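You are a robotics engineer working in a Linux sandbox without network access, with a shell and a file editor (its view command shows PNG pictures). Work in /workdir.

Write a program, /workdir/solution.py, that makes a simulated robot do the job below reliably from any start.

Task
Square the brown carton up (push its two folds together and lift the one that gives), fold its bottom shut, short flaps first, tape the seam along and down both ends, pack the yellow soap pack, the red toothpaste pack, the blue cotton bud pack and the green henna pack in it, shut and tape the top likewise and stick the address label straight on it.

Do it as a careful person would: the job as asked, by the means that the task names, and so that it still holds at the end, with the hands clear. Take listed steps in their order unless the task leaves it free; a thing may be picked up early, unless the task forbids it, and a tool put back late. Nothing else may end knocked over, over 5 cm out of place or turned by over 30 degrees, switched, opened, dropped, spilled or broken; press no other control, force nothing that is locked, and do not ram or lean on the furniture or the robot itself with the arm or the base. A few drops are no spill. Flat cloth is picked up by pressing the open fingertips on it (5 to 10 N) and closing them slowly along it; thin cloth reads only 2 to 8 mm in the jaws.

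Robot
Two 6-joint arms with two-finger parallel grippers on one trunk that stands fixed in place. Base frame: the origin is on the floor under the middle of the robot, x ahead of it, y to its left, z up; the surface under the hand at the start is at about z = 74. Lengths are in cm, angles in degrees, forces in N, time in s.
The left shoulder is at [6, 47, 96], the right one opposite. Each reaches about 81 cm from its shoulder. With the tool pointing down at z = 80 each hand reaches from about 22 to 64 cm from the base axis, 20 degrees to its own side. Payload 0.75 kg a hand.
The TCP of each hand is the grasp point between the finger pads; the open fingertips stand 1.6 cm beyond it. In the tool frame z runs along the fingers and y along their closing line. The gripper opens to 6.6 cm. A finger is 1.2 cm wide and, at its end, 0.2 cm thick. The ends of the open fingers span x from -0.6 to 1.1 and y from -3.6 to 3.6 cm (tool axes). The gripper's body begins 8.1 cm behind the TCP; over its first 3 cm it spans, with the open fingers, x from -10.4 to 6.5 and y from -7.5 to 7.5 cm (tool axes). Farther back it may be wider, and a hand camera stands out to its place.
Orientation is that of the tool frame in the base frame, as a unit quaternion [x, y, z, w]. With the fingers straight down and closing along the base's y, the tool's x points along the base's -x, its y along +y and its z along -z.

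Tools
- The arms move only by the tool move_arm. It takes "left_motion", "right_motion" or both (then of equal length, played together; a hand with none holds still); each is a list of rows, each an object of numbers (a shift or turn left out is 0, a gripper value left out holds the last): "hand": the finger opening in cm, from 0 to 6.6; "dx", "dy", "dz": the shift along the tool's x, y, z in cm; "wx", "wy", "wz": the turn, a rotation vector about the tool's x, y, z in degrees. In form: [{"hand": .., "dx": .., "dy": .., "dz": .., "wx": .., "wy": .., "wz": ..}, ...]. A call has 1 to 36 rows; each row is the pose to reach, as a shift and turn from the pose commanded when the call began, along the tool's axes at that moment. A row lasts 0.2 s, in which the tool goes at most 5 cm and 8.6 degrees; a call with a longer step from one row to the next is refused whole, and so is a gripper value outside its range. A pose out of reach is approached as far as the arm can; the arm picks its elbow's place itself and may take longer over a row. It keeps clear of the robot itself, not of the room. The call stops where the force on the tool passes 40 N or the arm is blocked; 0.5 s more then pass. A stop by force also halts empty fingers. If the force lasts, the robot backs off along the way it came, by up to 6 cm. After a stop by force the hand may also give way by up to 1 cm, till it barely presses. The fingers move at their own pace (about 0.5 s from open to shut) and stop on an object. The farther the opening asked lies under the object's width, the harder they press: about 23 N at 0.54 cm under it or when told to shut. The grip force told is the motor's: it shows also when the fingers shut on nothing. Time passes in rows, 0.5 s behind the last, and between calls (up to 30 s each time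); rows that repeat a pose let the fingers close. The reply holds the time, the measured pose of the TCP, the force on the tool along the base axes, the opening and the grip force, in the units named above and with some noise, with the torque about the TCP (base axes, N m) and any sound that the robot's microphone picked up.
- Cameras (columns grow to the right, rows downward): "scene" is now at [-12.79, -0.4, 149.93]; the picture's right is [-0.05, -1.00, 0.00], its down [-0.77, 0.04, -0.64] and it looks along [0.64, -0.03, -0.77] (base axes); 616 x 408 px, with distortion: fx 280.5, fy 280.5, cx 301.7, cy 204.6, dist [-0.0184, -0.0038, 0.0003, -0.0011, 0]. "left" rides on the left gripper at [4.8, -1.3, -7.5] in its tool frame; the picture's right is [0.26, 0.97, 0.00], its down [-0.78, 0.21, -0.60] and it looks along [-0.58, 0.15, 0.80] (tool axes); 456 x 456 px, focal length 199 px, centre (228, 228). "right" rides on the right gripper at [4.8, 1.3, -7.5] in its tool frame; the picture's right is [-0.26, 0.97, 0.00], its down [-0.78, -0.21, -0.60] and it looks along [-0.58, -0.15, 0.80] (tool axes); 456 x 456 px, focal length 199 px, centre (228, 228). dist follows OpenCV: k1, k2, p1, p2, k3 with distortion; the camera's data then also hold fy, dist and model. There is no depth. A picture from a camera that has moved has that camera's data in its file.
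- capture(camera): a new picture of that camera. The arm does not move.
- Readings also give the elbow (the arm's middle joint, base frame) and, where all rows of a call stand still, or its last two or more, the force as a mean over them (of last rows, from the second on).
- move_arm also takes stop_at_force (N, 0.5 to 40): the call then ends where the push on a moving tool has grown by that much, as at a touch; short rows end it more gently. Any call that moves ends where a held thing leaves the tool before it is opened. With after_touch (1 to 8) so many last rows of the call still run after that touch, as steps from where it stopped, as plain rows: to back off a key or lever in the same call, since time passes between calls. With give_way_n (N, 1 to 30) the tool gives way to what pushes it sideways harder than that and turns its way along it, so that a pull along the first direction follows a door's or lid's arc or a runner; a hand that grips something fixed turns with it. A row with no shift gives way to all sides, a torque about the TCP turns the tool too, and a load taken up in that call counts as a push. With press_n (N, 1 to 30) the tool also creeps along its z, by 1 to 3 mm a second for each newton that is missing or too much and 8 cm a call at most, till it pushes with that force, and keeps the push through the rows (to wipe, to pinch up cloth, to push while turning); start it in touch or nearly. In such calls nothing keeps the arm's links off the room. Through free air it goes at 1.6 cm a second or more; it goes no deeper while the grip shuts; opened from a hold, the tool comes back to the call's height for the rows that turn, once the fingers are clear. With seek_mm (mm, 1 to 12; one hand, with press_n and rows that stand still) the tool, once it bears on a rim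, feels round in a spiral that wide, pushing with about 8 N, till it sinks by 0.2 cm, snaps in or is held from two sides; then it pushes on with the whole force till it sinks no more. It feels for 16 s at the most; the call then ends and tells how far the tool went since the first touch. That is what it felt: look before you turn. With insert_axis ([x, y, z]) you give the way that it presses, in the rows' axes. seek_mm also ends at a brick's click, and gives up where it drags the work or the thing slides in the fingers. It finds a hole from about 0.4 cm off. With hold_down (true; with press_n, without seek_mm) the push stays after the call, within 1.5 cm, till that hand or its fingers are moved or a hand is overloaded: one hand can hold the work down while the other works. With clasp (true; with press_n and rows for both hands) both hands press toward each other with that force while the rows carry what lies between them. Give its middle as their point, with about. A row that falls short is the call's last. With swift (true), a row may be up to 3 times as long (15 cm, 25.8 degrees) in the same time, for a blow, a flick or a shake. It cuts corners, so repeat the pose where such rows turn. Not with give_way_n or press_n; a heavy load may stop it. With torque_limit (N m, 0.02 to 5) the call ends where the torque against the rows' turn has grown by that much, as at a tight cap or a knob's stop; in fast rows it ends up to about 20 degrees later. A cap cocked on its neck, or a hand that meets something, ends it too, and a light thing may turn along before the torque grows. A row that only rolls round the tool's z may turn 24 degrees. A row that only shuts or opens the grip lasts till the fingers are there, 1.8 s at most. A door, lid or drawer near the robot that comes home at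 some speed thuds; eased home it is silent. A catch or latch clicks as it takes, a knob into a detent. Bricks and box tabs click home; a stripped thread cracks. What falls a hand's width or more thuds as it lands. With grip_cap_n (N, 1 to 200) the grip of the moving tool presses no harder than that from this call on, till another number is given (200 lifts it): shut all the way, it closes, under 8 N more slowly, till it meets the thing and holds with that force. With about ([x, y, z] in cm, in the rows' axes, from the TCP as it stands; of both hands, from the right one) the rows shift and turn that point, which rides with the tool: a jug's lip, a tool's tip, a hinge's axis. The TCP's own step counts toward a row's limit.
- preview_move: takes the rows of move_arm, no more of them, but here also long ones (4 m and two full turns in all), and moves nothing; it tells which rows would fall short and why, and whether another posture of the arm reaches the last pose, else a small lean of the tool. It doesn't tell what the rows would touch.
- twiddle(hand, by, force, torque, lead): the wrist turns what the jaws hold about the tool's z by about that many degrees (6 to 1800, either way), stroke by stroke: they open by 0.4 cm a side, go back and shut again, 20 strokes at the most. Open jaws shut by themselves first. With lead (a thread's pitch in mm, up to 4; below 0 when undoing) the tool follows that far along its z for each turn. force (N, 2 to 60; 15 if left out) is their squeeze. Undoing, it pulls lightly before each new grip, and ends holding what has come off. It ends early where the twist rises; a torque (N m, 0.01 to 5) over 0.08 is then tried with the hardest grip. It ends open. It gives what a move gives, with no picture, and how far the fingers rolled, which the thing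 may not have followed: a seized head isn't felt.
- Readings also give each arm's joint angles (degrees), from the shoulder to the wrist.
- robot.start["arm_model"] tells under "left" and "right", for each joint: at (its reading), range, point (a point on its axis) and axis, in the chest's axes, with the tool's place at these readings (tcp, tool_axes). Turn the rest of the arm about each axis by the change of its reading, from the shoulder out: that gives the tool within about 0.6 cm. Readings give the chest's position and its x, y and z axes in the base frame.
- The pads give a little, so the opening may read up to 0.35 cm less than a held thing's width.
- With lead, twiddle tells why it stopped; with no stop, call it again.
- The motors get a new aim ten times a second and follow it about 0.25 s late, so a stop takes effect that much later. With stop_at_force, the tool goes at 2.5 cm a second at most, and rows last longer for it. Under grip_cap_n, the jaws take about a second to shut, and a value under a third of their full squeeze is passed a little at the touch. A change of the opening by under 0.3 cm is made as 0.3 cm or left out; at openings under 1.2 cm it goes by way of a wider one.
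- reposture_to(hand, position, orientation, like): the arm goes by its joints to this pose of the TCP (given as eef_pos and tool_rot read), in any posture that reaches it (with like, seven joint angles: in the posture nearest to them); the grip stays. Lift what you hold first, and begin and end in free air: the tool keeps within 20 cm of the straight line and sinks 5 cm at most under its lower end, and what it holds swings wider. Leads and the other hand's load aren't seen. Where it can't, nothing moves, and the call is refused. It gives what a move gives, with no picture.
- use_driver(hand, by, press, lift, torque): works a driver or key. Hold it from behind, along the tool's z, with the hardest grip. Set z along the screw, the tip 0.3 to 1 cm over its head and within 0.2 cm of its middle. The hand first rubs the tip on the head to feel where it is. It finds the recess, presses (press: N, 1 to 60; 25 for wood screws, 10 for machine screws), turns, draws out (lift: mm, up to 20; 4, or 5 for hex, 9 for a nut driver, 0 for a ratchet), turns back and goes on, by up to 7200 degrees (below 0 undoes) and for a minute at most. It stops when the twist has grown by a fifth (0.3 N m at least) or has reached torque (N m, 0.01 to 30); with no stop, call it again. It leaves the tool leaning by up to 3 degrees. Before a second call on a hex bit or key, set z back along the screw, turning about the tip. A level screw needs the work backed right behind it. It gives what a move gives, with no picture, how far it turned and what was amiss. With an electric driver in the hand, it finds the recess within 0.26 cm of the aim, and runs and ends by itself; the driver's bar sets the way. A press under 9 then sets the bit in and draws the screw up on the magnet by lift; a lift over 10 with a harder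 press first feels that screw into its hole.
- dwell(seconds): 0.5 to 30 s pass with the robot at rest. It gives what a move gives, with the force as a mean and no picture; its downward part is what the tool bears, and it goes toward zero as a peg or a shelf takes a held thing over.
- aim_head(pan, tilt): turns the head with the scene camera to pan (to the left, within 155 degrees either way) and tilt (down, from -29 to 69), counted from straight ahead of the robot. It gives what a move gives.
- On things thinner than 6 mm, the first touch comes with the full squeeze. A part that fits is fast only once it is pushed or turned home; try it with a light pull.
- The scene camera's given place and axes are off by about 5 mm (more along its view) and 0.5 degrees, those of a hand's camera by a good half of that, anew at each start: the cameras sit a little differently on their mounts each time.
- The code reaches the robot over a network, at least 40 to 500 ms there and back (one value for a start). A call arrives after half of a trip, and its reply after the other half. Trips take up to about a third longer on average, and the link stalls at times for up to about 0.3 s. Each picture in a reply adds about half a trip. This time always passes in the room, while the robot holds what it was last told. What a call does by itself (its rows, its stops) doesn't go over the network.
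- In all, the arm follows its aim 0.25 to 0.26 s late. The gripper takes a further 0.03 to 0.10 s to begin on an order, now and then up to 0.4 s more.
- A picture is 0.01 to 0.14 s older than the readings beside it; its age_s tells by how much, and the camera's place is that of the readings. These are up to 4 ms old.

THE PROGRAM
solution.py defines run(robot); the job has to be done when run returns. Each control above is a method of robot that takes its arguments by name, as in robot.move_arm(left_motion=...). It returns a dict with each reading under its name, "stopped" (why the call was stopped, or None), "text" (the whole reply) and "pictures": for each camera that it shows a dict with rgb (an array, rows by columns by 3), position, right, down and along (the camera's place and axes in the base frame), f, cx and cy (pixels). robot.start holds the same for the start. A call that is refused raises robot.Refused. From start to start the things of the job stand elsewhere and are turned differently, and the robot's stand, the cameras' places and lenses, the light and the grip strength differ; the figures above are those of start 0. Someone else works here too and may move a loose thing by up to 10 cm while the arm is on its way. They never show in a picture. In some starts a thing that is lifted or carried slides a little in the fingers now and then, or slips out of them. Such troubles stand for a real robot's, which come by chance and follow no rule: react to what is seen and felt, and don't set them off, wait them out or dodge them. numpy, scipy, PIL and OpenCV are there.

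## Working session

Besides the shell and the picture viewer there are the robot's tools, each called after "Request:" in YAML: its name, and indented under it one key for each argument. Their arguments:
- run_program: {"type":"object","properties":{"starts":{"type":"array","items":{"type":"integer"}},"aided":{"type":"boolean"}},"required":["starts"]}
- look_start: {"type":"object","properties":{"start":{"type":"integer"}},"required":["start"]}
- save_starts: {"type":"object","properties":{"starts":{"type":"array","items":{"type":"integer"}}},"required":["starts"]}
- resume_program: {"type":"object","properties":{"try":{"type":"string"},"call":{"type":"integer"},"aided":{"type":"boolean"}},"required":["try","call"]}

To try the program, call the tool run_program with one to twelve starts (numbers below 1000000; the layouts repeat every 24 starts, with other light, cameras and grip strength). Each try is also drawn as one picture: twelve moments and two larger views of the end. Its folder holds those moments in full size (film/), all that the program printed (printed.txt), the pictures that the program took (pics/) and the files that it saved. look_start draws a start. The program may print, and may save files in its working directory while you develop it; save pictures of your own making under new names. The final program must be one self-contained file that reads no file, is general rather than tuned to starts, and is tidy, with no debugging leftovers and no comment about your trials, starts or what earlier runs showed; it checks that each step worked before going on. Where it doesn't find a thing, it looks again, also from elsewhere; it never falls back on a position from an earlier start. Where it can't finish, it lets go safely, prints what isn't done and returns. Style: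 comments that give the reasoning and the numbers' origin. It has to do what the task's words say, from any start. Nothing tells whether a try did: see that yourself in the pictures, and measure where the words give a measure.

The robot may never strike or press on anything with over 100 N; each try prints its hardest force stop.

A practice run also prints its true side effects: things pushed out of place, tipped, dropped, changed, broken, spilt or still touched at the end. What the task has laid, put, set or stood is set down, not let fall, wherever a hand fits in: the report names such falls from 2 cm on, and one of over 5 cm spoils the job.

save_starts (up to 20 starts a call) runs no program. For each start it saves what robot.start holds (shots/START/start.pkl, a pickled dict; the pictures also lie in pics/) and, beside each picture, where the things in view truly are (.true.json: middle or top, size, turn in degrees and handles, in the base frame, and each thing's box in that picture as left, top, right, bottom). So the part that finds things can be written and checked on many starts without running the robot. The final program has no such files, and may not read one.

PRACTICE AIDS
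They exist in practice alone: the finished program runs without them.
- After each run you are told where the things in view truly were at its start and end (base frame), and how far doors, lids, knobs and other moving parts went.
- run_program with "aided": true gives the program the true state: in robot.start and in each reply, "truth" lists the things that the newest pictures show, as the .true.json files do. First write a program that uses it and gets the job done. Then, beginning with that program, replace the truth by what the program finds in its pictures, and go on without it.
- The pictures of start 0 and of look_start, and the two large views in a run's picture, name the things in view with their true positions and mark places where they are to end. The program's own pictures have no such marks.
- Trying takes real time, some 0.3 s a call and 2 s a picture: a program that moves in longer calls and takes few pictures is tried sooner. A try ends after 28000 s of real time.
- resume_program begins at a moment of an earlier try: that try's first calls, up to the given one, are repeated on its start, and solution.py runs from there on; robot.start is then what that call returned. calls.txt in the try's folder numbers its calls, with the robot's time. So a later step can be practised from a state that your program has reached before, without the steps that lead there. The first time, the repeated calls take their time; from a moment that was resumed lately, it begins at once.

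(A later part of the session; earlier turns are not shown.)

```bash
cd /workdir && sed -n 620,820p src/job.py; cat src/dev.py
```

```text
        self.go(step=1, left=[side_hold(5.2, 1.5, 0), side_hold(5.2, 0, press - 6)])
        self.follow_gun(down)
        self.go(step=0.8, right=[roller(6, 1.4, 60, down), roller(10, 1.5, 36, down)])
        self.go(step=1, left=[side_hold(5.2, 1, 0), side_hold(1.5, 1, 0), side_hold(1.5, 0, press)])
        self.follow_gun(down)
        self.tape_near_wall()
        # The tape parts at the blade once the gun has drawn some 8 cm of it free.
        self.arms.go(step=1, right=[roller(14, -4, 40), roller(17, -3, 58)])

    def tape(self):
        def step(attempt):
            self.shift_to(self.tape_place)
            self.shut()
            # Bottom up, the carton stands on two flaps, which sway from about 20 N on.
            press = 17 if self.box.stance == INVERTED else 22
            self.hold_flaps(press)
            self.take_gun()
            self.lay_strip(press)
            self.arms.go(step=2, right=self.roller_at(17, 8, 60))
            self.go(step=2, left=self.off("left", 3 * UP, 7 * UP + 8 * self.box.n))
            self.park("left")
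            self.put_gun_back()
            self.look(self.box.but(flaps=(90, 90, 90, 90)))
        self.attempts("taping", lambda: self.eyes.taped(self.box), step)

    # ------------------------------------------------------------ filling

    def turn_over(self):
        """Clasps the long walls and turns the carton end over end: the right hand rolls, the left is the pivot."""
        def step(attempt):
            start, goal = self.box, Carton(UPRIGHT, **self.pack_place)

            def hands(k, force, gap=0.0, lift=0.0):
                box = start.between(goal, k)
                rolled = turn(box.n, 180 * (k - 1))
                clear = max((RIM_LONG + FLAP) * cos(180 * k), -(RIM_LONG + CARD) * cos(180 * k)) + 11.35 * sin(180 * k)
                c = vec(box.x, box.y, TABLE + clear + lift) + rolled @ UP
                return dict(left=self.touch("left", c + (8.25 + gap) * box.n, aim(box.yaw - 64, 32), -force * box.n, 0),
                            right=self.touch("right", c - (8.25 + gap) * box.n, turn(box.n, 10) @ rolled @ aim(box.yaw + 90, 28 * (2 * k - 1)),
                                             force * box.n, 6.6))
            way = together([hands(k, 10, lift=3.5) for k in np.linspace(0, 1, 16)] + [hands(1, 10, lift=2)])
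            self.travel(then=way, **hands(0, 0, 3.5, 8))
            self.confirm()
            self.go(**hands(0, 0, 2.5))
            self.go(step=1, **hands(0, 10))
            # The clasp creeps under the carton's weight, so the turn is done in 4 s.
            self.go(step=4, swing=14, options=dict(swift=True), **way)
            self.go(step=0.7, **hands(1, 10))
            self.go(step=1, **hands(1, 0, 3))
            self.go(**hands(1, 0, 5, 14))
            self.park()
            self.look(goal)
        self.attempts("turning the carton over", lambda: self.box.stance == UPRIGHT, step)

    def spread_long_flaps(self):
        """Bends both long flaps outward, since the hand is as wide as the carton."""
        def step(attempt):
            box = self.box

            def hands(angle, radius, gap, push=0.0):
                poses = {}
                for side, which in OWN_FLAP.items():
                    point, normal = box.on_flap(which, angle, radius)
                    force = push * crease_torque(-angle, 0) / radius
                    R = aim(box.yaw - 90 * SIDE[side], 68, 90)
                    if side == "left":
                        R = turn(box.n, -15) @ R
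                    poses[side] = self.touch(side, point - (CARD + gap) * normal, R, force * normal, 0)
                return poses
            way = together([hands(*how) for how in ((0, 5, 2.8), (0, 5, 1.5, 1), (-30, 5, 0.5, 0.7), (-55, 5, 0, 0.7), (-95, 5, 0, 0.7))])
            self.travel(then=way, **hands(0, 11, 3))
            self.confirm()
            self.go(step=1, **way)
            self.go(step=1.5, **together([hands(-70, 6, 1), hands(-50, 8, 2), hands(-15, 13, 1)]))
            self.park()
            self.look(box.but(flaps=(0, 0, -48, -48)), LEFT, RIGHT)
        self.attempts("spreading the flaps", lambda: max(self.box.flaps[2:]) < -30, step)

    def take_pack(self, name):
        def hand(place, height):
            centre, yaw, size = place
            grip = centre + (size[2] / 2 - 0.5) * UP
            return grip + height * UP, within_reach("left", [grip + 16 * UP], aim(yaw, 82), heading(yaw + 90), most=20), 6.6

        for attempt in range(3):
            place = self.approach("left", name, partial(self.eyes.pack, name), hand)
            self.go(step=1, left=hand(place, 0))
            self.jaws("left", 0, 4)
            if abs(self.arms.opening("left") - place[2][1]) < 0.5:
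                self.arms.loaded, self.pack_home = True, self.arms.cmd["left"]
                self.go(left=self.shifted("left", 16.5 * UP))
                return place
            self.jaws("left", 6.6)
            self.go(left=hand(place, 12))
            self.park("left")
        raise Trouble(f"the {name} can't be gripped")

    def put_pack_back(self):
        p, R = self.pack_home
        self.go(left=[self.shifted("left", (96 - self.arms.cmd["left"][0][2]) * UP), (p + 17 * UP, R), (p + 3 * UP, R)])
        self.arms.go(step=1, left=(p, R))
        self.arms.loaded = False
        self.jaws("left", 6.6)
        self.go(left=(p + 12 * UP, R))

    def pack(self, name, aside, floor):
        """Two packs side by side and two on top of them, all lengthwise and toward the near end, so that
        the far flap can swing down past them."""
        def step(attempt):
            self.shift_to(self.pack_place)
            self.spread_long_flaps()
            _, yaw, (_, width, height) = self.take_pack(name)
            box = self.look()
            # The hand leans toward the carton's middle, so that the outer finger's knuckle clears the wall.
            R = turn(box.u, math.copysign(10, aside)) @ turn(UP, box.yaw - yaw) @ self.arms.cmd["left"][1]
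            place = box.centre - 2.3 * box.u + aside * box.n + (floor + height - 0.5 - RIM_SHORT) * UP
            above = lambda z: (place - (z - place[2]) * vec(*(R[:2, 2] * 0.3), -1), R)
            self.go(left=above(94))
            self.confirm()
            self.go(step=1.5, left=above(88))
            self.settle("left")
            self.go(step=1, left=(place, R))
            self.arms.loaded, self.pack_home = False, None
            self.jaws("left", width + 0.8)
            self.go(step=2, left=above(95))
            if self.eyes.packed(name, box, place[2]):
                packed.append(name)
            self.go(left=self.shifted("left", vec(0, 22, 3)))
            self.park("left")
        packed = []
        self.attempts(f"packing the {name}", lambda: name in packed, step)

    def fill(self):
        for name, aside, floor in zip(PACKS, (2.7, -3.0, 2.9, -3.0), (0.1, 0.1, 3.3, 3.3)):
            self.pack(name, aside, floor)
        self.look()

    # ------------------------------------------------------------ the label

    def label(self):
        """Takes the label by the end that overhangs its feeder and lays it along the seam on the right flap."""
        def hand(place, height):
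            centre, yaw = place
            R = aim(yaw, 20 + 2 * np.clip(46.5 - centre[0], 0, 6), 90)
            return self.touch("right", centre - 8 * heading(yaw) + height * UP, R, grip=3)

        place = self.find("right", "label", self.eyes.label)
        self.arms.repost("right", arm_postures("right", *hand(place, 9)[:2])[0][1])
        self.go(right=hand(place, 8))
        place = self.eyes.label(place) or place
        along = heading(place[1])
        self.go(right=hand(place, 0))
        self.settle("right")
        self.go(step=1, right=self.shifted("right", 4 * along))
        self.jaws("right", 0, 4)
        self.go(step=0.7, right=[self.shifted("right", -back * along + up * UP) for back, up in ((1, 2), (3, 5), (4, 9))])
        box = self.box
        R = aim(box.yaw, 14, 90)
        place = box.top - 3.1 * box.n - 3.6 * box.u
        self.go(step=2, right=[(vec(42, -35, 98), self.arms.cmd["right"][1]), self.touch("right", place + 9 * UP + box.u, R)])
        self.eyes.shot("right"); self.eyes.shot("scene")
        self.go(step=0.7, right=[self.touch("right", place + up * UP + 0.15 * up * box.u, R) for up in (5, 0.7)])
        from_side = aim(box.yaw - 60, 45)
        dab = lambda along, aside, lift, force=0: self.touch("left", box.top + along * box.u + aside * box.n + lift * UP,
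                                                             from_side, -force * UP, 0)
        self.travel(left=dab(4.5, -2.3, 6))
        self.go(step=1, left=dab(4.5, -2.3, 0, 6))
        self.jaws("right", 1)
        self.go(step=0.7, right=[self.shifted("right", -4.5 * box.u), self.shifted("right", -7 * box.u + 5 * UP)])
        self.go(right=[self.shifted("right", 10 * UP), self.shifted("right", 10 * UP + vec(12, -28, 0))])
        self.go(step=1, left=dab(4.5, -2.3, 3))
        for along in (2, -1, -4):
            self.go(step=1.5, left=[dab(along, -3.2, 2.5), dab(along, -3.2, 0, 5), dab(along, -3.2, 2.5)])
        self.go(left=self.shifted("left", 8 * UP))
        self.park("left")
        stuck = self.eyes.label_on(self.look())
        if not stuck or abs(stuck[1] - self.box.yaw) > 6:
            raise Trouble("the label is not straight on the carton")

    def steps(self):
        return [("finding the carton", self.survey),
                ("squaring the carton up", self.square_up),
                ("standing it bottom up", self.stand_up),
                ("folding the bottom's short flaps", self.fold_bottom_short_flaps),
                ("shutting and taping the bottom", self.tape),
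                ("turning it over", self.turn_over),
                ("packing", self.fill),
                ("shutting and taping the top", self.tape),
                ("moving it for the label", lambda: self.shift_to(self.label_place)),
                ("sticking the label on", self.label)]

# ======== development only
import pickle, sys, zlib
np.set_printoptions(precision=1, suppress=True, linewidth=200)
FULL={"soap":"yellow soap pack","toothpaste":"red toothpaste pack","cotton buds":"blue cotton bud pack","henna":"green henna pack"}
def fmt(b): return f"{b.stance[:3]} {b.x:.1f},{b.y:.1f} y{b.yaw:.0f} c{b.corner:.0f} f{'/'.join(f'{a:.0f}' for a in b.flaps)}"
def true_carton(truth,expected):
    T={t['name'][13:]:t for t in truth if t['name'].startswith('brown carton')}
    th=next(((180-T[n]['now'] if n[0]=='b' else T[n]['now']) for n in ('left wall','right wall','back wall') if n in T),None)
    seen=th is not None
    if not seen: th=expected.corner if expected.stance==LYING else 90
    w=vec(cos(th),0,sin(th)); U=vec(1,0,0); V=vec(0,1,0); P=[];Q=[]
    for n,t in T.items():
        k=n.split()
        if k[-1:]!=['flap']: continue
        m={'left':-11*U,'right':11*U,'front':-7.5*w,'back':7.5*w}[k[0]]; e=(4.8 if k[0] in('front','back') else 4.42)*(1 if k[1]=='top' else -1)
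        out={'left':vec(-sin(th),0,cos(th)),'right':vec(sin(th),0,-cos(th)),'front':vec(0,0,-1),'back':vec(0,0,1)}[k[0]]
        ax=np.cross(V*np.sign(e),-out); p=m+e*V+0.175*out
        P+=[p+5*ax,p-5*ax]; Q+=[vec(*t['pivot'])+5*vec(*t['axis']),vec(*t['pivot'])-5*vec(*t['axis'])]
    if '' in T and 'inside' in T:
        c=vec(*T['']['centre']); d=vec(*T['inside']['top'])-c; h=heading(T['']['yaw'])
        if len(P)>=4:
            M=Rot.align_vectors(np.array(Q)-np.mean(Q,0),np.array(P)-np.mean(P,0))[0].as_matrix(); h=h*np.sign(h@M[:,0])
        elif np.cross(h,d)[2]*0+(np.cross(UP,h)@d if d[2]<6 else -np.cross(UP,h)@d)*(1 if d[2]>0 else -1)<0: h=-h
        m=-7.5*w-vec(0,0,.175); P+=[m,m+vec(0,-4.2,7.65)]; Q+=[c,c+d]
        if len(P)<6: P+=[m+8*U,m-8*U]; Q+=[c+8*h,c-8*h]
    if len(P)<4:
        if 'back wall' in T and 'left wall' in T and th<5:
            a,b_=vec(*T['left wall']['centre']),vec(*T['back wall']['centre']); u=unit(level(b_-a)); m=a+3.5*u
            b=Carton(LYING,m[0],m[1],azimuth(u),th); b.tilt=0; b.unseen=''; return b
        return None
    P=np.array(P);Q=np.array(Q); R=Rot.align_vectors(Q-Q.mean(0),P-P.mean(0))[0].as_matrix(); c=Q.mean(0)-R@P.mean(0)
    u,v,n=R.T
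    if abs(v[2])<0.5:
        m=c-7.5*R@w; b=Carton(LYING,m[0],m[1],azimuth(u),th); b.tilt=math.degrees(math.acos(min(1,n[2]))); b.unseen='' if seen else 'c'; return b
    s=1 if wrap(azimuth(u)-expected.yaw)**2<90**2 else -1
    end='top' if v[2]>0 else 'bottom'; L=np.cross(UP,s*u)@n>0
    order=(('left','right') if s>0 else ('right','left'))+(('back','front') if L else ('front','back'))
    fl=[T[f'{o} {end} flap']['now'] if f'{o} {end} flap' in T else e for o,e in zip(order,expected.flaps)]
    a=R@w; k=(azimuth(a)-azimuth(s*u))%180
    b=Carton(UPRIGHT if v[2]>0 else INVERTED,c[0],c[1],expected.yaw+wrap(azimuth(s*u)-expected.yaw),k,fl); b.tilt=math.degrees(math.acos(min(1,abs(v[2])))); b.z=c[2]
    b.unseen=('' if seen else 'c')+''.join(str(i) for i,o in enumerate(order) if f'{o} {end} flap' not in T)
    return b
def true_gun(g,R):
    c=vec(*g['centre']); h=vec(*g['handles'][0])
    G=Rot.align_vectors([unit(c-h),-R[:,1]],[unit([9.4,1.7,0]),[0,1,0]],weights=[100,1])[0].as_matrix()
    return c+G@ROLLER,G
def ang(r): return ' '.join(f"{''.join(w[0] for w in t['name'].split()[2:])}{t['now']:.0f}" for t in sorted(r.get('truth',[]),key=lambda t:t['name']) if 'now' in t and (abs(t['now'])>1) and t['name'].split()[2:] not in (['back','wall'],['right','wall']))
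def rel(job,side):
    b=true_carton(job.arms.last['truth'],job.box); d=job.where(side)-b.centre
    return vec(d@b.u,d@b.n,d[2]-4.8),job.arms.pose(side)[0]-job.arms.cmd[side][0]
class Spy(Eyes):
    def T(s): return {t['name']:t for t in s.arms.robot.truth}
    def off(s,n,r,k=0):
        t=s.T().get(n)
        if r is None: print(f'   {n}: NONE')
        elif t and (np.linalg.norm(r[0]-t['centre'])>1.6 or abs(wrap(r[1]-t['yaw']-k,180))>s.tol or VERB): print(f"   {n[:9]} off {r[0]-t['centre']} {wrap(r[1]-t['yaw']-k,180):.0f}")
        return r
    tol=4
    def calibrate(s,shots,box):
        f=Eyes0.calibrate(s,shots,box); print(f'cal {f:.2f}',end=' '); return f
    def carton(s,expected,*a):
        b=Eyes0.carton(s,expected,*a); t=true_carton(s.T().values(),b) if s.T() else None; o=''
        if t: 
            d=np.r_[b.x-t.x,b.y-t.y]; bad=t.stance!=b.stance or np.abs(d).max()>1.2 or abs(b.yaw-t.yaw)>2.5 or abs(b.corner-t.corner)>4 or (b.stance!=LYING and np.abs(np.minimum(b.flaps,92)-np.minimum(t.flaps,92)).max()>12) or t.tilt>2.5
            o=f' TRUE {fmt(t)} t{t.tilt:.0f}' if bad else f' {d}'
        if not QUIET or 'TRUE' in o: print('  ',fmt(b)+o)
        return b
    def still_there(s,box):
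        r=Eyes0.still_there(s,box); t=true_carton(s.T().values(),box) if s.T() else None
        if t and r!=t.near(box,1.5,4): print('   still_there',r,'TRUE',fmt(t))
        return r
    def pack(s,name,near=None): s.tol=4 if near else 16; return s.off(FULL[name],Eyes0.pack(s,name,near))
    def gun(s,near=None): s.tol=3; return s.off('red tape gun',Eyes0.gun(s,near))
    def label(s,near=None): s.tol=3; return s.off('address label',Eyes0.label(s,near),90)
    def taped(s,box):
        r=Eyes0.taped(s,box)
        if min(box.flaps[2:])>80:
            v=s.latest; w=np.array([box.top-(LENGTH/2+CARD)*box.u-d*UP for d in np.arange(0.5,7,.5)])
            print('tail',''.join('#' if a>.5 else '.' for a in sample(v.evidence(tape=1,yellow=1),v.pixels(w[:,None]+np.arange(-1,1.1,.5)[:,None]*box.n)).mean(1)),int(r),end=' ')
        return r
    def label_on(s,box):
        r=Eyes0.label_on(s,box); print('label',r and (np.round([(r[0]-box.top)@box.u,(r[0]-box.top)@box.n,r[1]-box.yaw],1))); return r
    def held_gun(s,*a):
        r=Eyes0.held_gun(s,*a)
        if r is None: print('   gun not in hand',s.count)
        elif VERB: print('   roller',r[0],s.count)
        return r
Eyes0=Eyes; Eyes=Spy
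class Log:
    def __init__(s,robot): s.r=robot; s.start=robot.start; s.Refused=robot.Refused; s.log=[]; s.job=None; s.memo=None; s.truth=[]
    def __getattr__(s,n):
        f=getattr(s.r,n)
        def g(**k):
            before=dict(s.job.arms.cmd) if s.job else None
            r=f(**k); s.truth=r.get('truth',[])
            e={a:b for a,b in r.items() if a not in('pictures','text')}
            fr=sys._getframe(1); st=[]
            while fr: st.append((fr.f_code.co_name,fr.f_lineno)); fr=fr.f_back
            e.update(bias=dict(s.job.arms.bias) if s.job else None,offset=dict(s.job.arms.offset) if s.job else None,error=getattr(s.job.eyes,'error',None) if s.job else None,white=dict(getattr(s.job.eyes,'white',{})) if s.job else None,call=n,args=k,cmd0=before,memo=s.memo,stack=st[:9]); s.memo=None
            if n=='capture':
                e['pic']=dict(r['pictures'][k['camera']]); e['cmd0']=before
                if not FAKE: e['pic']['rgb']=cv2.imencode('.png',e['pic']['rgb'])[1].tobytes()
                fr=sys._getframe(1)
                while fr:
                    if 'expected' in fr.f_locals and fr.f_locals['expected'] is not None: b=fr.f_locals['expected']; e['expected']=(b.stance,b.x,b.y,b.yaw,b.corner,b.flaps); break
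                    fr=fr.f_back
            if r.get('heard') and VERB: print(f"{BASE+len(s.log)+1}:"+''.join(w.strip()[0] for w in str(r['heard']).split(',')),end=' ')
            s.log.append(e)
            return r
        return g
QUIET=True; FAKE=False; VERB=False; BASE=0; FIRST=0; LAST=99; STATE=None
def enc(v):
    if isinstance(v,Carton): return ('C',v.stance,float(v.x),float(v.y),float(v.yaw),float(v.corner),tuple(map(float,v.flaps)))
    if isinstance(v,np.ndarray): return ('B',v.shape,zlib.compress(np.packbits(v).tobytes())) if v.dtype==bool else ('A',v.tolist())
    if isinstance(v,dict): return ('D',{k:enc(x) for k,x in v.items()})
    if isinstance(v,(tuple,list)): return ('T',[enc(x) for x in v])
    return ('V',v.item() if isinstance(v,np.generic) else v)
def dec(v):
    if v[0]=='B': return np.unpackbits(np.frombuffer(zlib.decompress(v[2]),np.uint8))[:v[1][0]*v[1][1]].reshape(v[1])>0
    return Carton(*v[1:]) if v[0]=='C' else np.array(v[1]) if v[0]=='A' else {k:dec(x) for k,x in v[1].items()} if v[0]=='D' else tuple(dec(x) for x in v[1]) if v[0]=='T' else v[1]
def run(robot):
    L=Log(robot)
    if STATE: Eyes.__init__=lambda s,arms: setattr(s,'arms',arms)
    job=Job(L); L.job=job
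    if STATE:
        S=dec(STATE); job.arms.cmd=S.pop('cmd'); job.arms.sent=dict(job.arms.cmd); job.arms.__dict__.update(S.pop('arms',{})); job.eyes.__dict__.update(S.pop('eyes')); job.__dict__.update(S); open('base.txt','w').write(str(BASE))
    try:
        for i,(name,f) in enumerate(job.steps()):
            if i<FIRST: continue
            if i>FIRST or i==0:
                if i:
                    S={k:v for k,v in job.__dict__.items() if k not in('robot','arms','eyes')}; S['cmd']=job.arms.cmd; S['arms']={k:getattr(job.arms,k) for k in('sent','bias','drag','offset')}
                    S['eyes']={k:v for k,v in job.eyes.__dict__.items() if k not in ('arms','latest')}
                    L.memo=(i,enc(S)); job.arms.last=L.dwell(seconds=0.5)
            if i>LAST: break
            if STATE and i==FIRST: job.look()
            print(f"#{i}@{BASE+len(L.log)}",end=' ')
            f()
        print('DONE')
    except Trouble as t: print('FAILED',str(t)[:200])
    except Exception as t:
        import traceback; print(''.join(traceback.format_tb(t.__traceback__)[-2:]),repr(t)[:300])
    finally:
        if not FAKE: pickle.dump(L.log,open('log.pkl','wb'))
```

```bash
cd /workdir && cat src/eyes.py
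```

```text
# ---------------------------------------------------------------- seeing

# Colours against the table's white, as measured in the pictures: log red/green, log green/blue, their
# spread, and the least and greatest brightness.
PALETTE = {"white": (0, 0, 0.05, 0.36, 9), "dark": (-0.03, -0.04, 0.08, 0, 0.33),
           "card": (0.2, 0.29, 0.045, 0.12, 0.7), "board": (0.09, 0.23, 0.035, 0.4, 9),
           "tape": (0.4, 0.72, 0.1, 0.12, 9), "red": (0.95, 0.08, 0.22, 0.08, 9),
           "yellow": (0.15, 0.88, 0.12, 0.25, 9), "cream": (0.1, 0.52, 0.07, 0.3, 9),
           "green": (-0.5, 0.5, 0.2, 0.1, 9), "blue": (-0.45, -0.3, 0.16, 0.36, 9), "navy": (-0.35, -0.55, 0.14, 0, 0.38)}


class View:
    """A picture and its camera. white: the table's colour in that camera; found here if not given."""

    def __init__(self, picture, white=None):
        self.origin = vec(*picture["position"])
        self.axes = np.array([picture[k] for k in ("right", "down", "along")], float).T
        self.focal = vec(picture["f"], picture.get("fy", picture["f"]))
        self.middle = vec(picture["cx"], picture["cy"])
        self.dist = vec(*picture.get("dist", (0,) * 5))
        rgb = cv2.GaussianBlur(np.asarray(picture["rgb"], np.float32), (0, 0), 0.7)
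        if white is None:
            table = sample(rgb, self.pixels(np.mgrid[36:66, -28:22, TABLE:TABLE + 1].reshape(3, -1).T))
            least = table.min(1)
            white = np.median(table[least >= np.percentile(least[least > 0], 88)], axis=0)
        self.white = white
        self.rgb = rgb / np.float32(white)
        self.bright = self.rgb.mean(2)
        r, g, b = np.log(self.rgb + 0.02).transpose(2, 0, 1)
        grain = (0.012 / (self.rgb[..., 1] + 0.02)) ** 2
        odds = {}
        for name, (rg, gb, spread, least, most) in PALETTE.items():
            outside = np.maximum(0, np.maximum(least - self.bright, self.bright - most))
            variance = spread ** 2 + grain
            odds[name] = np.exp(-((r - g - rg) ** 2 + (g - b - gb) ** 2) / (2 * variance) - (outside / 0.05) ** 2) / variance
        total = sum(odds.values()) + 0.01
        self.share = {name: (odd / total).astype(np.float32) for name, odd in odds.items()}

    def pixels(self, points):
        local = (points - self.origin) @ self.axes
        flat = local[..., :2] / np.maximum(local[..., 2:], 0.5)
        k1, k2, p1, p2, _ = self.dist
        r2 = np.minimum((flat ** 2).sum(-1, keepdims=True), 3)
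        slant = p1 * flat[..., 1:] + p2 * flat[..., :1]
        return (flat * (1 + k1 * r2 + k2 * r2 ** 2 + 2 * slant) + r2 * vec(p2, p1)) * self.focal + self.middle

    def on_level(self, pixel, z):
        """Roughly the point at the height z that a pixel shows."""
        ray = self.axes @ np.r_[(pixel - self.middle) / self.focal, 1]
        return self.origin + ray * (z - self.origin[2]) / ray[2]

    def moved(self, origin, axes):
        other = copy.copy(self)
        other.origin, other.axes = origin, axes
        return other

    def evidence(self, **weights):
        return sum(np.float32(weight) * self.share[name] for name, weight in weights.items())


def sample(image, pixels):
    at = np.float32(pixels).reshape(len(pixels), -1, 2)
    return cv2.remap(image, at, None, cv2.INTER_LINEAR).reshape(pixels.shape[:-1] + image.shape[2:])


def climb(score, start, steps, rounds=2):
    """The values near start with the highest score. steps: how far off each may well be."""
    best, steps = vec(*start), vec(*steps)
    for k in range(rounds):
        corners = np.vstack([np.zeros(len(best)), np.eye(len(best)) * (-0.5) ** k])
        found = minimize(lambda z: -score(best + z * steps), corners[0], method="Nelder-Mead",
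                         options=dict(initial_simplex=corners, xatol=0.02, fatol=1e9, maxfev=70 * len(best)))
        best = best + found.x * steps
    return best


class Window:
    """The part of a view round some points, enlarged so that a fraction of a pixel counts."""

    def __init__(self, view, points, margin, zoom, *maps):
        self.view, self.zoom = view, zoom
        at, size = view.pixels(points.reshape(-1, 3)), view.bright.shape[::-1]
        self.low = np.clip(at.min(0) - margin, 0, np.subtract(size, 4)).astype(int)
        (x0, y0), (x1, y1) = self.low, np.clip(at.max(0) + margin, self.low + 4, size).astype(int)
        self.maps = [cv2.resize(image[y0:y1, x0:x1], None, fx=zoom, fy=zoom) for image in maps]

    def paint(self, parts, numbers=None):
        """Which of the convex parts, each given by its corners, covers each pixel; later ones lie on top."""
        canvas = np.zeros(self.maps[0].shape, np.uint8)
        for corners, number in zip(parts, numbers or [1] * len(parts)):
            at = (self.view.pixels(corners) - self.low + 0.5) * self.zoom - 0.5
            cv2.fillConvexPoly(canvas, cv2.convexHull(np.int32(at * 16)), number, shift=4)
        return canvas

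    def score(self, parts, numbers=None):
        """The evidence under the parts, in pixels of the picture. A part's number tells its map, from 1 on."""
        canvas = self.paint(parts, numbers)
        return sum(cv2.mean(image, mask)[0] * cv2.countNonZero(mask) for image, mask in
                   ((image, np.uint8(canvas == k + 1)) for k, image in enumerate(self.maps))) / self.zoom ** 2


def outline(view, parts, inside, reach, spacing=6):
    """Looks for the true outline of convex parts within reach pixels of where they are thought to be. Gives
    points on the parts' outline, where each is seen, and the outline's normal there. inside: a map that
    is 1 on the thing, -1 on what may lie round it and 0 on what may hide it."""
    points, normals = [], []
    for corners in parts:
        at = view.pixels(corners)
        ring = cv2.convexHull(np.float32(at), returnPoints=False)[:, 0]
        for a, b in zip(ring, np.roll(ring, -1)):
            n = min(round(np.linalg.norm(at[b] - at[a]) / spacing), 100)
            points += [corners[a] + (corners[b] - corners[a]) * (k + 0.5) / n for k in range(n)]
            normals += [unit((at[b] - at[a])[::-1] * (1, -1)) for _ in range(n)]
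    points, normals = np.reshape(points, (-1, 3)), np.reshape(normals, (-1, 2))
    at = view.pixels(points)
    window = Window(view, points, 9999, 2, inside)
    beyond = sample(window.paint(parts), 2 * (at + 1.2 * normals) + 0.5) == 0
    steps = np.arange(-reach - 3, reach + 3.1, 0.5)
    lines = at[:, None] + steps[:, None] * normals[:, None]
    colour, belongs = sample(view.rgb, lines), sample(inside, lines)
    # Each place on a line is judged by the colours 2 px to either side, and then set on the steepest change.
    clear = np.minimum(belongs[:, :-8], -belongs[:, 8:])
    slope = np.linalg.norm(colour[:, 5:-3] - colour[:, 3:-5], axis=2)
    merit = (clear > 0.4) * slope * np.exp(-0.5 * (steps[4:-4] / reach) ** 2)
    best = merit[:, 2:-2].argmax(1)[:, None] + np.arange(5)
    weights = np.take_along_axis(slope, best, 1) ** 3 + 1e-12
    shift = (steps[4:-4][best] * weights).sum(1) / weights.sum(1)
    found = beyond & (merit[:, 2:-2].max(1) > 0)
    return points[found], (at + shift[:, None] * normals)[found], normals[found]


class CartonFinder:
    """Fits the carton's panels to a scene picture: they must cover what has the card's colour, and their
    visible edges must lie on steps in brightness."""

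    # Of each wall and its two flaps; an edge that two panels share counts half for each.
    SHARES = np.tile([0.5, 0.5, 0.5, 0.5] + 2 * [0.5, 1, 1, 1], 4)[:, None]

    def __init__(self, view, clutter=None, dark=-0.3):
        self.view = view
        # The card's inner face has the colour of the packs' board, so it counts once the board is known as clutter.
        self.card = view.evidence(card=1, white=-1, board=-0.3 if clutter is None else 1, dark=dark)
        if clutter is not None:
            self.card[clutter] = np.minimum(self.card[clutter], 0)
        shade = np.log(view.bright + 0.03)
        self.slope = np.dstack([cv2.Sobel(shade, -1, *way) / 8 for way in ((1, 0), (0, 1))])

    def edges(self, panels):
        corner, a, b = panels.transpose(1, 0, 2)
        starts, runs = np.stack([corner, corner + b, corner, corner + a], 1), np.stack([a, a, b, b], 1)
        points = (starts[:, :, None] + runs[:, :, None] * np.linspace(0.05, 0.95, 12)[:, None]).reshape(-1, 3)
        # A point is hidden where the ray to it passes through a panel well in front of it.
        normal = np.cross(a, b)
        inverse = np.linalg.inv(np.stack([a, b, normal / np.linalg.norm(normal, axis=1, keepdims=True)], 1))
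        eye, rays = (self.view.origin - corner)[:, None] @ inverse, (points - self.view.origin) @ inverse
        way = -eye[..., 2] / rays[..., 2]
        hit = np.abs(eye[..., :2] + way[..., None] * rays[..., :2] - 0.5).max(-1) < 0.5
        seen = ~(hit & (way < 0.992)).any(0).reshape(-1, 12)
        at = self.view.pixels(points).reshape(-1, 12, 2)
        run = (at[:, -1] - at[:, 0]) / 11
        length = np.linalg.norm(run, axis=1, keepdims=True) + 1e-6
        step = np.abs(sample(self.slope, at) @ (run[:, ::-1] * (1, -1) / length)[..., None])[..., 0]
        # The edges of a panel that is seen edge-on fall together, and must not claim the same step again.
        facing = np.repeat(np.clip(np.abs(eye[..., 2]) / 14, 0.2, 1), 4)[:, None]
        return (self.SHARES * facing * seen * length * (step / (step + 0.04) - 0.3)).sum()

    def fit(self, expected, loose=(), rough=False):
        """The carton that fits best near the expected one, and its score. loose: the flaps that may have moved."""
        window = Window(self.view, expected.corners(), 60, 1 if rough else 2, self.card)
        lying = expected.stance == LYING

        def build(values):
            x, y, yaw, corner, *flaps = values
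            return expected.but(x=x, y=y, yaw=yaw, corner=np.clip(corner, 2, 135), flaps=flaps)

        def score(values, edges=4):
            box = build(values)
            # What can't be seen stays as expected.
            doubt = np.abs(np.subtract(box.flaps, expected.flaps)).sum() + (0 if lying else 4 * abs(box.corner - expected.corner))
            return window.score(box.corners()) + (edges and edges * self.edges(box.panels())) - 0.8 * doubt

        def adjust(values, which, steps, **how):
            def changed(part):
                result = values.copy()
                result[which] = part
                return result
            return changed(climb(lambda part: score(changed(part), **how), values[which], steps, 1))

        values = vec(expected.x, expected.y, expected.yaw, expected.corner, *expected.flaps)
        values = adjust(values, [0, 1, 2], (3, 3, 10), edges=0)
        for reach in () if rough else (3, 1, 0.5):
            for k in loose:
                values = max((np.r_[values[:4 + k], angle, values[5 + k:]] for angle in (values[4 + k], *range(-75, 120, 6))), key=score)
                values = adjust(values, [4 + k], [3])
            values = adjust(values, [0, 1, 2, 3], reach * vec(0.5, 0.5, 2, 6 if lying else 1.5))
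        return build(values), score(values)

    def search(self, *kinds):
        """The best fit to any of these kinds of carton, wherever it is."""
        count, _, stats, middles = cv2.connectedComponentsWithStats(np.uint8(cv2.blur(self.card, (9, 9)) > 0.3))
        # Of the card-coloured patches, the carton is the largest over the table in front of the robot.
        places = [self.view.on_level(middle, TABLE + 3) for middle in middles]
        patches = [k for k in range(1, count) if 15 < places[k][0] < 70 and abs(places[k][1]) < 32]
        if not patches:
            raise Trouble("the carton is not to be seen")
        middle = middles[max(patches, key=lambda k: stats[k, cv2.CC_STAT_AREA])]
        guesses = []
        for kind in kinds:
            if kind.stance == LYING:
                shapes = [kind.but(corner=corner) for corner in (2, 28, 60, 90)]
            else:
                shapes = [kind] + [kind.but(flaps=(*kind.flaps[:2], angle, angle)) for angle in (-48, -8, 54)]
            for shape in shapes:
                for by in (0, -30, 30, -65, 65):
                    guess = shape.but(yaw=shape.yaw + by)
                    shift = self.view.on_level(middle, guess.centre[2]) - guess.centre
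                    guesses.append(self.fit(guess.but(x=guess.x + shift[0], y=guess.y + shift[1]), rough=True))
        fits = []
        for stance in {kind.stance for kind in kinds}:
            best = sorted((fit for fit in guesses if fit[0].stance == stance), key=lambda fit: -fit[1])[:4]
            fits += [self.fit(guess, () if stance == LYING else (LEFT, RIGHT, NEAR, FAR)) for guess, _ in best]
        return max(fits, key=lambda fit: fit[1])

    def misfit(self, box):
        """The share of the carton's outline that is not card, plus the card round it that it leaves out."""
        corners = box.corners()
        window = Window(self.view, corners, 15, 1, self.card)
        covered, card = window.paint(corners) > 0, window.maps[0]
        return (np.maximum(card, 0)[~covered].sum() + np.maximum(-card - 0.3, 0)[covered].sum()) / max(covered.sum(), 1)


def plan(edge, z):
    """A grid over the table at the height z, 0.3 cm fine."""
    return np.mgrid[edge - 2:edge + 48:0.3, -75:75:0.3, z:z + 1][..., 0].transpose(1, 2, 0)


def patches(view, image, z, edge, least, most):
    """The middles of a map's patches over the table, if they lie at the height z, and have an area within these limits."""
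    cells = plan(edge, z)
    outlines = cv2.findContours(np.uint8(sample(image, view.pixels(cells)) > 0.5), cv2.RETR_LIST, cv2.CHAIN_APPROX_NONE)[0]
    return [cells[points[:, 0, 1], points[:, 0, 0]].mean(0) for points in outlines if least < 0.09 * cv2.contourArea(points) < most]


def lay(view, parts, maps, centre, yaw, numbers=None, leeway=1.5):
    """Shifts and turns a thing on its level until its parts lie on their colours. Gives its middle, its
    direction, and the mean evidence under it."""
    def placed(values):
        return [part @ turn(UP, values[2]).T + vec(*values[:2], centre[2]) for part in parts]
    start = vec(*centre[:2], yaw)
    scale = view.focal[0] / np.linalg.norm(centre - view.origin)
    window = Window(view, np.concatenate(placed(start)), 4 * leeway * scale, 3 if scale < 6 else 1, *maps)
    best = climb(lambda values: window.score(placed(values), numbers), start, leeway * vec(1, 1, 7))
    area = cv2.countNonZero(window.paint(placed(best))) / window.zoom ** 2
    return vec(*best[:2], centre[2]), best[2], window.score(placed(best), numbers) / max(area, 1)


def snap(view, parts, maps, origin, axes, spread, reaches):
    """Shifts and turns a thing until its parts' outlines fit the picture. spread: how far it may well be
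    off, in cm and degrees along its own axes. Gives its origin and axes, and how many outline points fit."""
    def pose(x):
        return origin + axes @ x[:3], axes @ rotation(x[3:])

    def seen_from(x):
        p, R = pose(x)
        return view.moved((view.origin - p) @ R, R.T @ view.axes)

    def misses(x):
        return ((seen_from(x).pixels(points) - seen) * normals).sum(1)

    x = np.zeros(6)
    for reach in reaches:
        points, seen, normals = map(np.concatenate, zip(*(outline(seen_from(x), [part], image, reach) for part, image in zip(parts, maps))))
        noise = max(1, reach / 4)
        x = least_squares(lambda x: np.r_[np.arcsinh(2 * misses(x) / noise) / 2, x / spread], x, x_scale=spread, max_nfev=8).x
    return *pose(x), np.sum(np.abs(misses(x)) < 1)


class Eyes:
    def __init__(self, arms):
        self.arms = arms
        self.white = {}
        self.clutter = self.edge = None
        # How each camera truly sits against what is told of it: shift and turn, a hand's in its tool frame.
        self.error = {camera: np.zeros(6) for camera in ("scene", *SIDE)}
        self.mount = {}
        for side in SIDE:
            (p, R), picture = arms.reading(side), arms.last["pictures"][side]
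            self.mount[side] = R.T @ (picture["position"] - p), R.T @ np.transpose([picture[k] for k in ("right", "down", "along")])

    def shot(self, camera):
        """A picture with the camera's place as told, and for a hand the joint readings that go with it."""
        view = View(self.arms.picture(camera), self.white.get(camera))
        self.white[camera] = view.white
        if camera == "scene":
            return camera, view, None
        origin, axes = self.mount[camera]
        R = view.axes @ axes.T
        return camera, view, self.arms.angles(camera, (view.origin - R @ origin, R))

    def placed(self, shot, error, offset):
        camera, view, angles = shot
        shift, swing = error[camera][:3], rotation(error[camera][3:])
        if camera == "scene":
            return view.moved(view.origin + shift, swing @ view.axes)
        (p, R, _), (origin, axes) = arm_chain(camera, angles + offset[camera]), self.mount[camera]
        return view.moved(p + R @ (origin + shift), R @ swing @ axes)

    def view(self, camera="scene"):
        return self.placed(self.shot(camera), self.error, self.arms.offset)

    def calibrate(self, shots, box):
        """Finds the joints' offsets and the cameras' errors with which the flat carton's outline fits all
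        the pictures at once. Returns the share of the outline that then fits to a pixel."""
        # What each unknown may well be: the carton's place, three cameras' errors, two arms' offsets.
        spread = np.r_[2, 2, 2, [0.35] * 3, [0.35] * 3, 2 * [0.3, 0.3, 0.6, 0.3, 0.3, 0.3], 2 * [1, 0.5, 0.5, 3, 3, 3]]
        middle = box.corners().mean((0, 1))

        def unpack(x):
            return dict(zip(self.error, x[3:21].reshape(3, 6))), dict(zip(SIDE, x[21:].reshape(2, 6)))

        def views(x):
            # Moving the cameras against the carton comes to the same as moving the carton.
            back = turn(UP, -x[2])
            placed = [self.placed(shot, *unpack(x)) for shot in shots]
            return [view.moved(middle + back @ (view.origin - middle - vec(*x[:2], 0)), back @ view.axes) for view in placed]

        def misses(x):
            return np.concatenate([((view.pixels(points) - seen) * normals).sum(1) for view, (points, seen, normals) in zip(views(x), found)])

        x = np.zeros(len(spread))
        for reach in (25, 12, 5, 3):
            found = [outline(view, box.corners(), view.evidence(card=1, board=1, white=-1), reach) for view in views(x)]
            noise = max(1.5, reach / 3)
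            x = least_squares(lambda x: np.r_[np.arcsinh(3 * misses(x) / noise) / 3, x / spread], x, x_scale=spread, max_nfev=6).x
        self.error, offset = unpack(x)
        for side in SIDE:
            self.arms.correct(side, offset[side])
        return np.mean(np.abs(misses(x)) < 1)

    # ------------------------------------------------------------ the carton

    def flat_carton(self):
        """Finds the carton as it lies at first, and notes all else that has a colour as clutter."""
        view = self.view()
        finder = CartonFinder(view)
        box, _ = finder.search(Carton(LYING, 40, 0, -90, corner=2))
        own = Window(view, box.centre, 9999, 1, view.bright).paint(box.corners())
        coloured = np.uint8(view.evidence(white=1, dark=1) < 0.5)
        self.clutter = cv2.dilate(coloured, np.ones((5, 5))) > cv2.dilate(own, np.ones((7, 7)))
        return box

    def carton(self, expected, loose=(), *others):
        """The carton, as expected or, if that fits badly, anywhere and perhaps like one of the others."""
        self.latest = self.view()
        finder = CartonFinder(self.latest, self.clutter)
        fit = finder.fit(expected, loose)
        if finder.misfit(fit[0]) > 0.045:
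            wider = finder.search(expected, *others)
            if wider[1] > fit[1] + 100:
                fit = wider
        return fit[0]

    def still_there(self, box):
        """The hands are in the picture, so only a clearly better fit elsewhere counts as a move."""
        view = self.view()
        finder = CartonFinder(view, self.clutter, dark=0)
        found, _ = finder.fit(box, rough=True)
        window = Window(view, box.corners(), 60, 1, finder.card)
        return found.near(box, 0.8, 3) or window.score(found.corners()) < window.score(box.corners()) + 200

    def taped(self, box):
        """Whether the last look at the carton showed tape all along its seam and down its near wall."""
        seam = [box.top + along * box.u for along in np.arange(-10, 10.1)]
        wall = [box.top - (LENGTH / 2 + CARD) * box.u - down * UP for down in (1.5, 2, 2.5)]
        across = np.arange(-1, 1.1, 0.5)[:, None] * box.n
        return all(sample(self.latest.evidence(tape=1, yellow=1), self.latest.pixels(np.array(points)[:, None] + across)).mean() > 0.7
                   for points in (seam, wall))

    def table_edge(self):
        """Where the bright table top begins, ahead of the robot."""
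        view = self.view()
        xs, ys = np.arange(18, 50, 0.25), np.arange(-30, 25)
        at = view.pixels(np.stack(np.broadcast_arrays(xs, ys[:, None], TABLE), 2))
        bright = sample(view.bright * view.share["white"], at)
        # Its front face shows about half as bright.
        top = cv2.erode(np.uint8(bright > 0.7), np.ones((1, 5)), anchor=(0, 0))
        first = xs[top.argmax(1)][top.any(1)]
        self.edge = np.percentile(first, 30) if len(first) else xs[0]
        return self.edge

    # ------------------------------------------------------------ the other things

    def pack(self, name, near=None):
        """A pack's middle, direction and size as it lies. near: where the left hand's camera is to look for it."""
        *size, colour = PACKS[name]
        view = self.view("left" if near else "scene")
        own = view.evidence(yellow=1, cream=1, tape=0.6 if near else 0) if colour == "yellow" else view.share[colour]
        # Its white band and the glare on its gloss tell nothing, as the table is white too.
        others = {other[3]: 0.5 for other in PACKS.values() if other[3] != colour}
        image = own - view.evidence(board=1, card=0.7, white=0.05, **others) * (view.bright < 0.85)
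        if near:
            guesses = [near]
        else:
            top = size[0] * size[1]
            whole = cv2.morphologyEx(own, cv2.MORPH_CLOSE, np.ones((4, 4)))
            guesses = [(middle - 0.8 * UP, yaw, size) for middle in patches(view, whole, BOARD + size[2] / 2 + 0.8, self.edge, 0.6 * top, 2.8 * top)
                       for yaw in (0, 60, 120) if middle[1] > -25]
        fits = [(*lay(view, [block(0, *size)], [image], centre, yaw), size) for centre, yaw, size in guesses]
        centre, yaw, fit, size = max(fits, key=lambda fit: fit[2], default=(0, 0, 0, 0))
        return (centre, yaw if near else wrap(yaw + 30, 180) - 30, size) if fit > 0.2 else None

    def packed(self, name, box, z):
        """Whether the left hand's camera sees the pack's colour inside the carton, at about the height z."""
        view = self.view("left")
        inside = np.mgrid[-LENGTH / 2:LENGTH / 2:0.25, -WIDTH / 2:WIDTH / 2:0.25].transpose(1, 2, 0) @ (box.u, box.n)
        return sample(view.share[PACKS[name][3]], view.pixels(vec(box.x, box.y, z) + inside)).sum() * 0.25 ** 2 > 3

    def gun(self, near=None):
        """The lying tape gun's middle and direction. near: where the right hand's camera is to look for it."""
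        view = self.view("right" if near else "scene")
        plain = view.evidence(white=1, dark=0.5, card=0.5, board=0.5)
        maps = view.evidence(tape=1, yellow=1) - plain - view.share["red"], view.share["red"] - plain - view.share["tape"]
        guesses = [near] if near else [(hub - 2.4 * UP - turn(UP, yaw) @ ROLL.mean(0), yaw) for yaw in range(-90, 91, 45)
                                       for hub in patches(view, view.share["red"], BOARD + GUN_HALF + 2.4, self.edge, 15, 60) if hub[1] < 5]
        centre, yaw, fit = max((lay(view, [ROLL, HUB, HANDLE], maps, *guess, [1, 2, 2]) for guess in guesses),
                               key=lambda fit: fit[2], default=(0, 0, 0))
        return (centre, yaw) if fit > 0.5 else None

    def held_gun(self, roller, axes):
        """The roller's place and the gun's axes in the right hand's frame, from about these; None if it is gone."""
        camera, view, _ = self.shot("right")
        origin, mount = self.mount[camera]
        view = view.moved(origin + self.error[camera][:3], rotation(self.error[camera][3:]) @ mount)
        red, roll = view.share["red"], view.evidence(tape=1, yellow=1, card=1)
        maps = view.evidence(tape=1, yellow=1, red=1, card=0.5, white=-1), red - roll, red - roll - view.evidence(white=1, dark=1)
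        origin, axes, count = snap(view, (ROLL, HUB, HANDLE), maps, roller - axes @ ROLLER, axes,
                                   vec(1, 1, 1, 8, 5, 5), (45, 30, 20, 10, 5, 3))
        self.count = count
        return (origin + axes @ ROLLER, axes) if count > 70 else None

    def label(self, near=None):
        """The label's middle and direction on its feeder. near: where the right hand's camera is to look for it."""
        view = self.view("right" if near else "scene")
        paper = np.clip((view.bright - 0.35) / 0.25, 0, 1) * view.share["white"]
        # Unlike the white table, the label has its feeder's dark rim all round it.
        sizes, maps = (np.add(LABEL, 1.4), LABEL), [2 - 4 * paper, 2 * paper - 1]
        if not near:
            cells = plan(self.edge, FEEDER)[:, :200]
            around = np.mgrid[-9:9.1:0.3, -9:9.1:0.3].transpose(1, 2, 0)
            found = []
            for yaw in range(-35, 36, 7):
                outer, inner = ((np.abs(around @ turn(UP, yaw)[:2, :2]) < np.divide(size, 2)).all(2) for size in sizes)
                match = sum(cv2.filter2D(sample(image, view.pixels(cells)), -1, np.float32(part))
                            for image, part in zip(maps, (outer & ~inner, inner)))
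                found.append((match.max(), cells.reshape(-1, 3)[match.argmax()], yaw))
            near = max(found, key=lambda place: place[0])[1:]
        centre, yaw, fit = lay(view, [block(0, *size, 0) for size in sizes], maps, *near, [1, 2], leeway=0.7)
        return (centre, yaw) if fit > 0.7 else None

    def label_on(self, box):
        """The label's middle and direction on the carton, in the last look at that."""
        view = self.latest
        paper = view.evidence(white=1, card=-1, tape=-1, board=-1)
        # Past the carton's edge, the table would pass for paper.
        top = Window(view, box.top, 9999, 1, paper).paint([box.top + block(0, LENGTH, WIDTH, 0) @ turn(UP, box.yaw).T])
        centre, yaw, fit = lay(view, [block(0, *LABEL, 0)], [paper * top], box.top - 3 * box.n, box.yaw)
        return (centre, yaw) if fit > 0.4 else None
```

```bash
cd /workdir && cat st.py | head -30; python3 st.py 69 2>&1 | cut -c1-220 | head -50; cat ev.py | head -60
```

```text
#!/usr/bin/env python3
"""st.py RUN... : the stops"""
from lg import *
for r in sys.argv[1:]:
    d,L,base,off=load(r)
    for k,e in enumerate(L):
        why=e.get('stopped') or next((a for a in e if 'out of reach' in a),None)
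        if why and 'left the tool' not in why:
            s='left' if 'left hand' in why else 'right'; st=[f"{n[:9]}:{l-off}" for n,l in e['stack'] if n not in('g','play','go','call')][:2]
            print(r,base+k+1,*st,why[8:48],len(e['args'].get(s+'_motion',[])),'q',np.round(np.delete(e[s+'_joint angles'],2)),'F',np.array(e[s+'_force']),'before',np.array(next(x for x in L[k-1::-1] if s+'_force' in x)[s+'_force']))
69 97 lift_fold:279 step:226 in row 5 (right hand): the arm was block 5 q [ 31.  10. 118.  20.  43.  21.] F [3.8 1.7 1.5] before [  0.3 -17.3  -5.9]
69 123 lift_fold:279 step:226 in row 5 (right hand): the arm was block 5 q [ 32.  10. 118.  18.  43.  24.] F [5.8 0.4 2.2] before [ -0.5 -17.9  -5.6]
69 149 lift_fold:279 step:226 in row 5 (right hand): the arm was block 5 q [ 32.   9. 120.  19.  41.  20.] F [ 0.9 -0.7 -1. ] before [ -0.5 -22.5  -6.2]
69 428 fold_long:444 step:469 in row 20 (right hand): the force on the 21 q [ 40.  11. 133. -53. -18.  38.] F [ 4.5  3.8 -5.3] before [-3.6 -3.7  4.7]
69 453 fold_long:444 step:472 in row 20 (left hand): the arm was block 21 q [ 43.  29.  99. -96. -20.  72.] F [ 7.7 -6.4 -1.3] before [-6.4 12.5  7.6]
69 466 fold_top_:458 step:468 d out of reach, approached as far as the 18 q [ 82.  28. 108. -60.  44. 113.] F [ 4.2 -5.  15.5] before [-1.1 -2.1  4.1]
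import sys,pickle,json,glob,time
exec(open('/workdir/src/core.py').read()+open('/workdir/src/model.py').read()+open('/workdir/src/eyes.py').read())
from ds import captures,sheet
np.set_printoptions(precision=1,suppress=True,linewidth=200)
def shot(s): return pickle.load(open(f'/workdir/shots/{s}/start.pkl','rb'))
COL=dict(white=(255,255,255),dark=(0,0,0),card=(150,90,40),board=(255,150,255),tape=(255,140,0),red=(255,0,0),yellow=(255,255,0),green=(0,200,0),blue=(0,80,255),navy=(0,0,120),cream=(255,255,150))
def classes(v):
    im=sum(v.share[k][...,None]*np.array(c) for k,c in COL.items())+(1-sum(v.share.values()))[...,None]*np.array((0,255,255))
    return im.astype(np.uint8)
def shown(v): return np.clip(v.rgb*235,0,255).astype(np.uint8)
_d=open('/workdir/src/dev.py').read(); exec(_d[:_d.index('class Spy')].replace('precision=1','precision=1'))
exec(open('/workdir/src/job.py').read().split('def crease_torque')[0])
def draw(v,box,z=3,pad=25,col=(0,255,255)):
    P=box.panels(); at=v.pixels(box.corners().reshape(-1,3)); c=(at.min(0)+at.max(0))/2; lo=np.maximum(c-(85,80),0).astype(int)
    im=cv2.resize(shown(v)[lo[1]:lo[1]+160,lo[0]:lo[0]+170],None,fx=z,fy=z,interpolation=cv2.INTER_CUBIC)
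    for p in P:
        c0=p[0]; q=(v.pixels(np.array([c0,c0+p[1],c0+p[1]+p[2],c0+p[2]]))-lo+.5)*z-.5
        cv2.polylines(im,[np.int32(q*16)],True,col,1,cv2.LINE_AA,4)
    return im
class Replay:
    """stands in for Arms: hands out given pictures"""
    def __init__(s,start): s.last=start; s.offset={k:np.zeros(6) for k in SIDE}; s.pics=dict(start['pictures'])
    reading=Arms.reading; joints=Arms.joints; angles=Arms.angles; pose=Arms.pose
    def correct(s,side,o): s.offset[side]=o
    def picture(s,cam): return s.pics[cam]
    def show(s,c):
        s.pics[c['cam']]=c['pic']
        if c['last']: s.last=c['last']
def shot_truth(s):
    T={}
    for f in glob.glob(f'/workdir/shots/{s}/pics/*.true.json'):
        d=json.load(open(f))
        for t in next(x for x in d.values() if isinstance(x,list) and x and isinstance(x[0],dict)): T[t['name']]=t
    return T

def eyes_at(c,S,edge=None):
    A=Replay(shot(S)); E=Eyes(A); A.offset=dict(c['offset']); E.error=c['error']; E.white=dict(c['white']); A.show(c); E.edge=edge; return E
def chroma(v,pt,r=1):
    x,y=np.round(v.pixels(pt) if len(pt)==3 else pt).astype(int); c=v.rgb[y-r:y+r+1,x-r:x+r+1].mean((0,1))+.02; return [round(float(k),2) for k in (np.log(c[0]/c[1]),np.log(c[1]/c[2]),c.mean())]
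```

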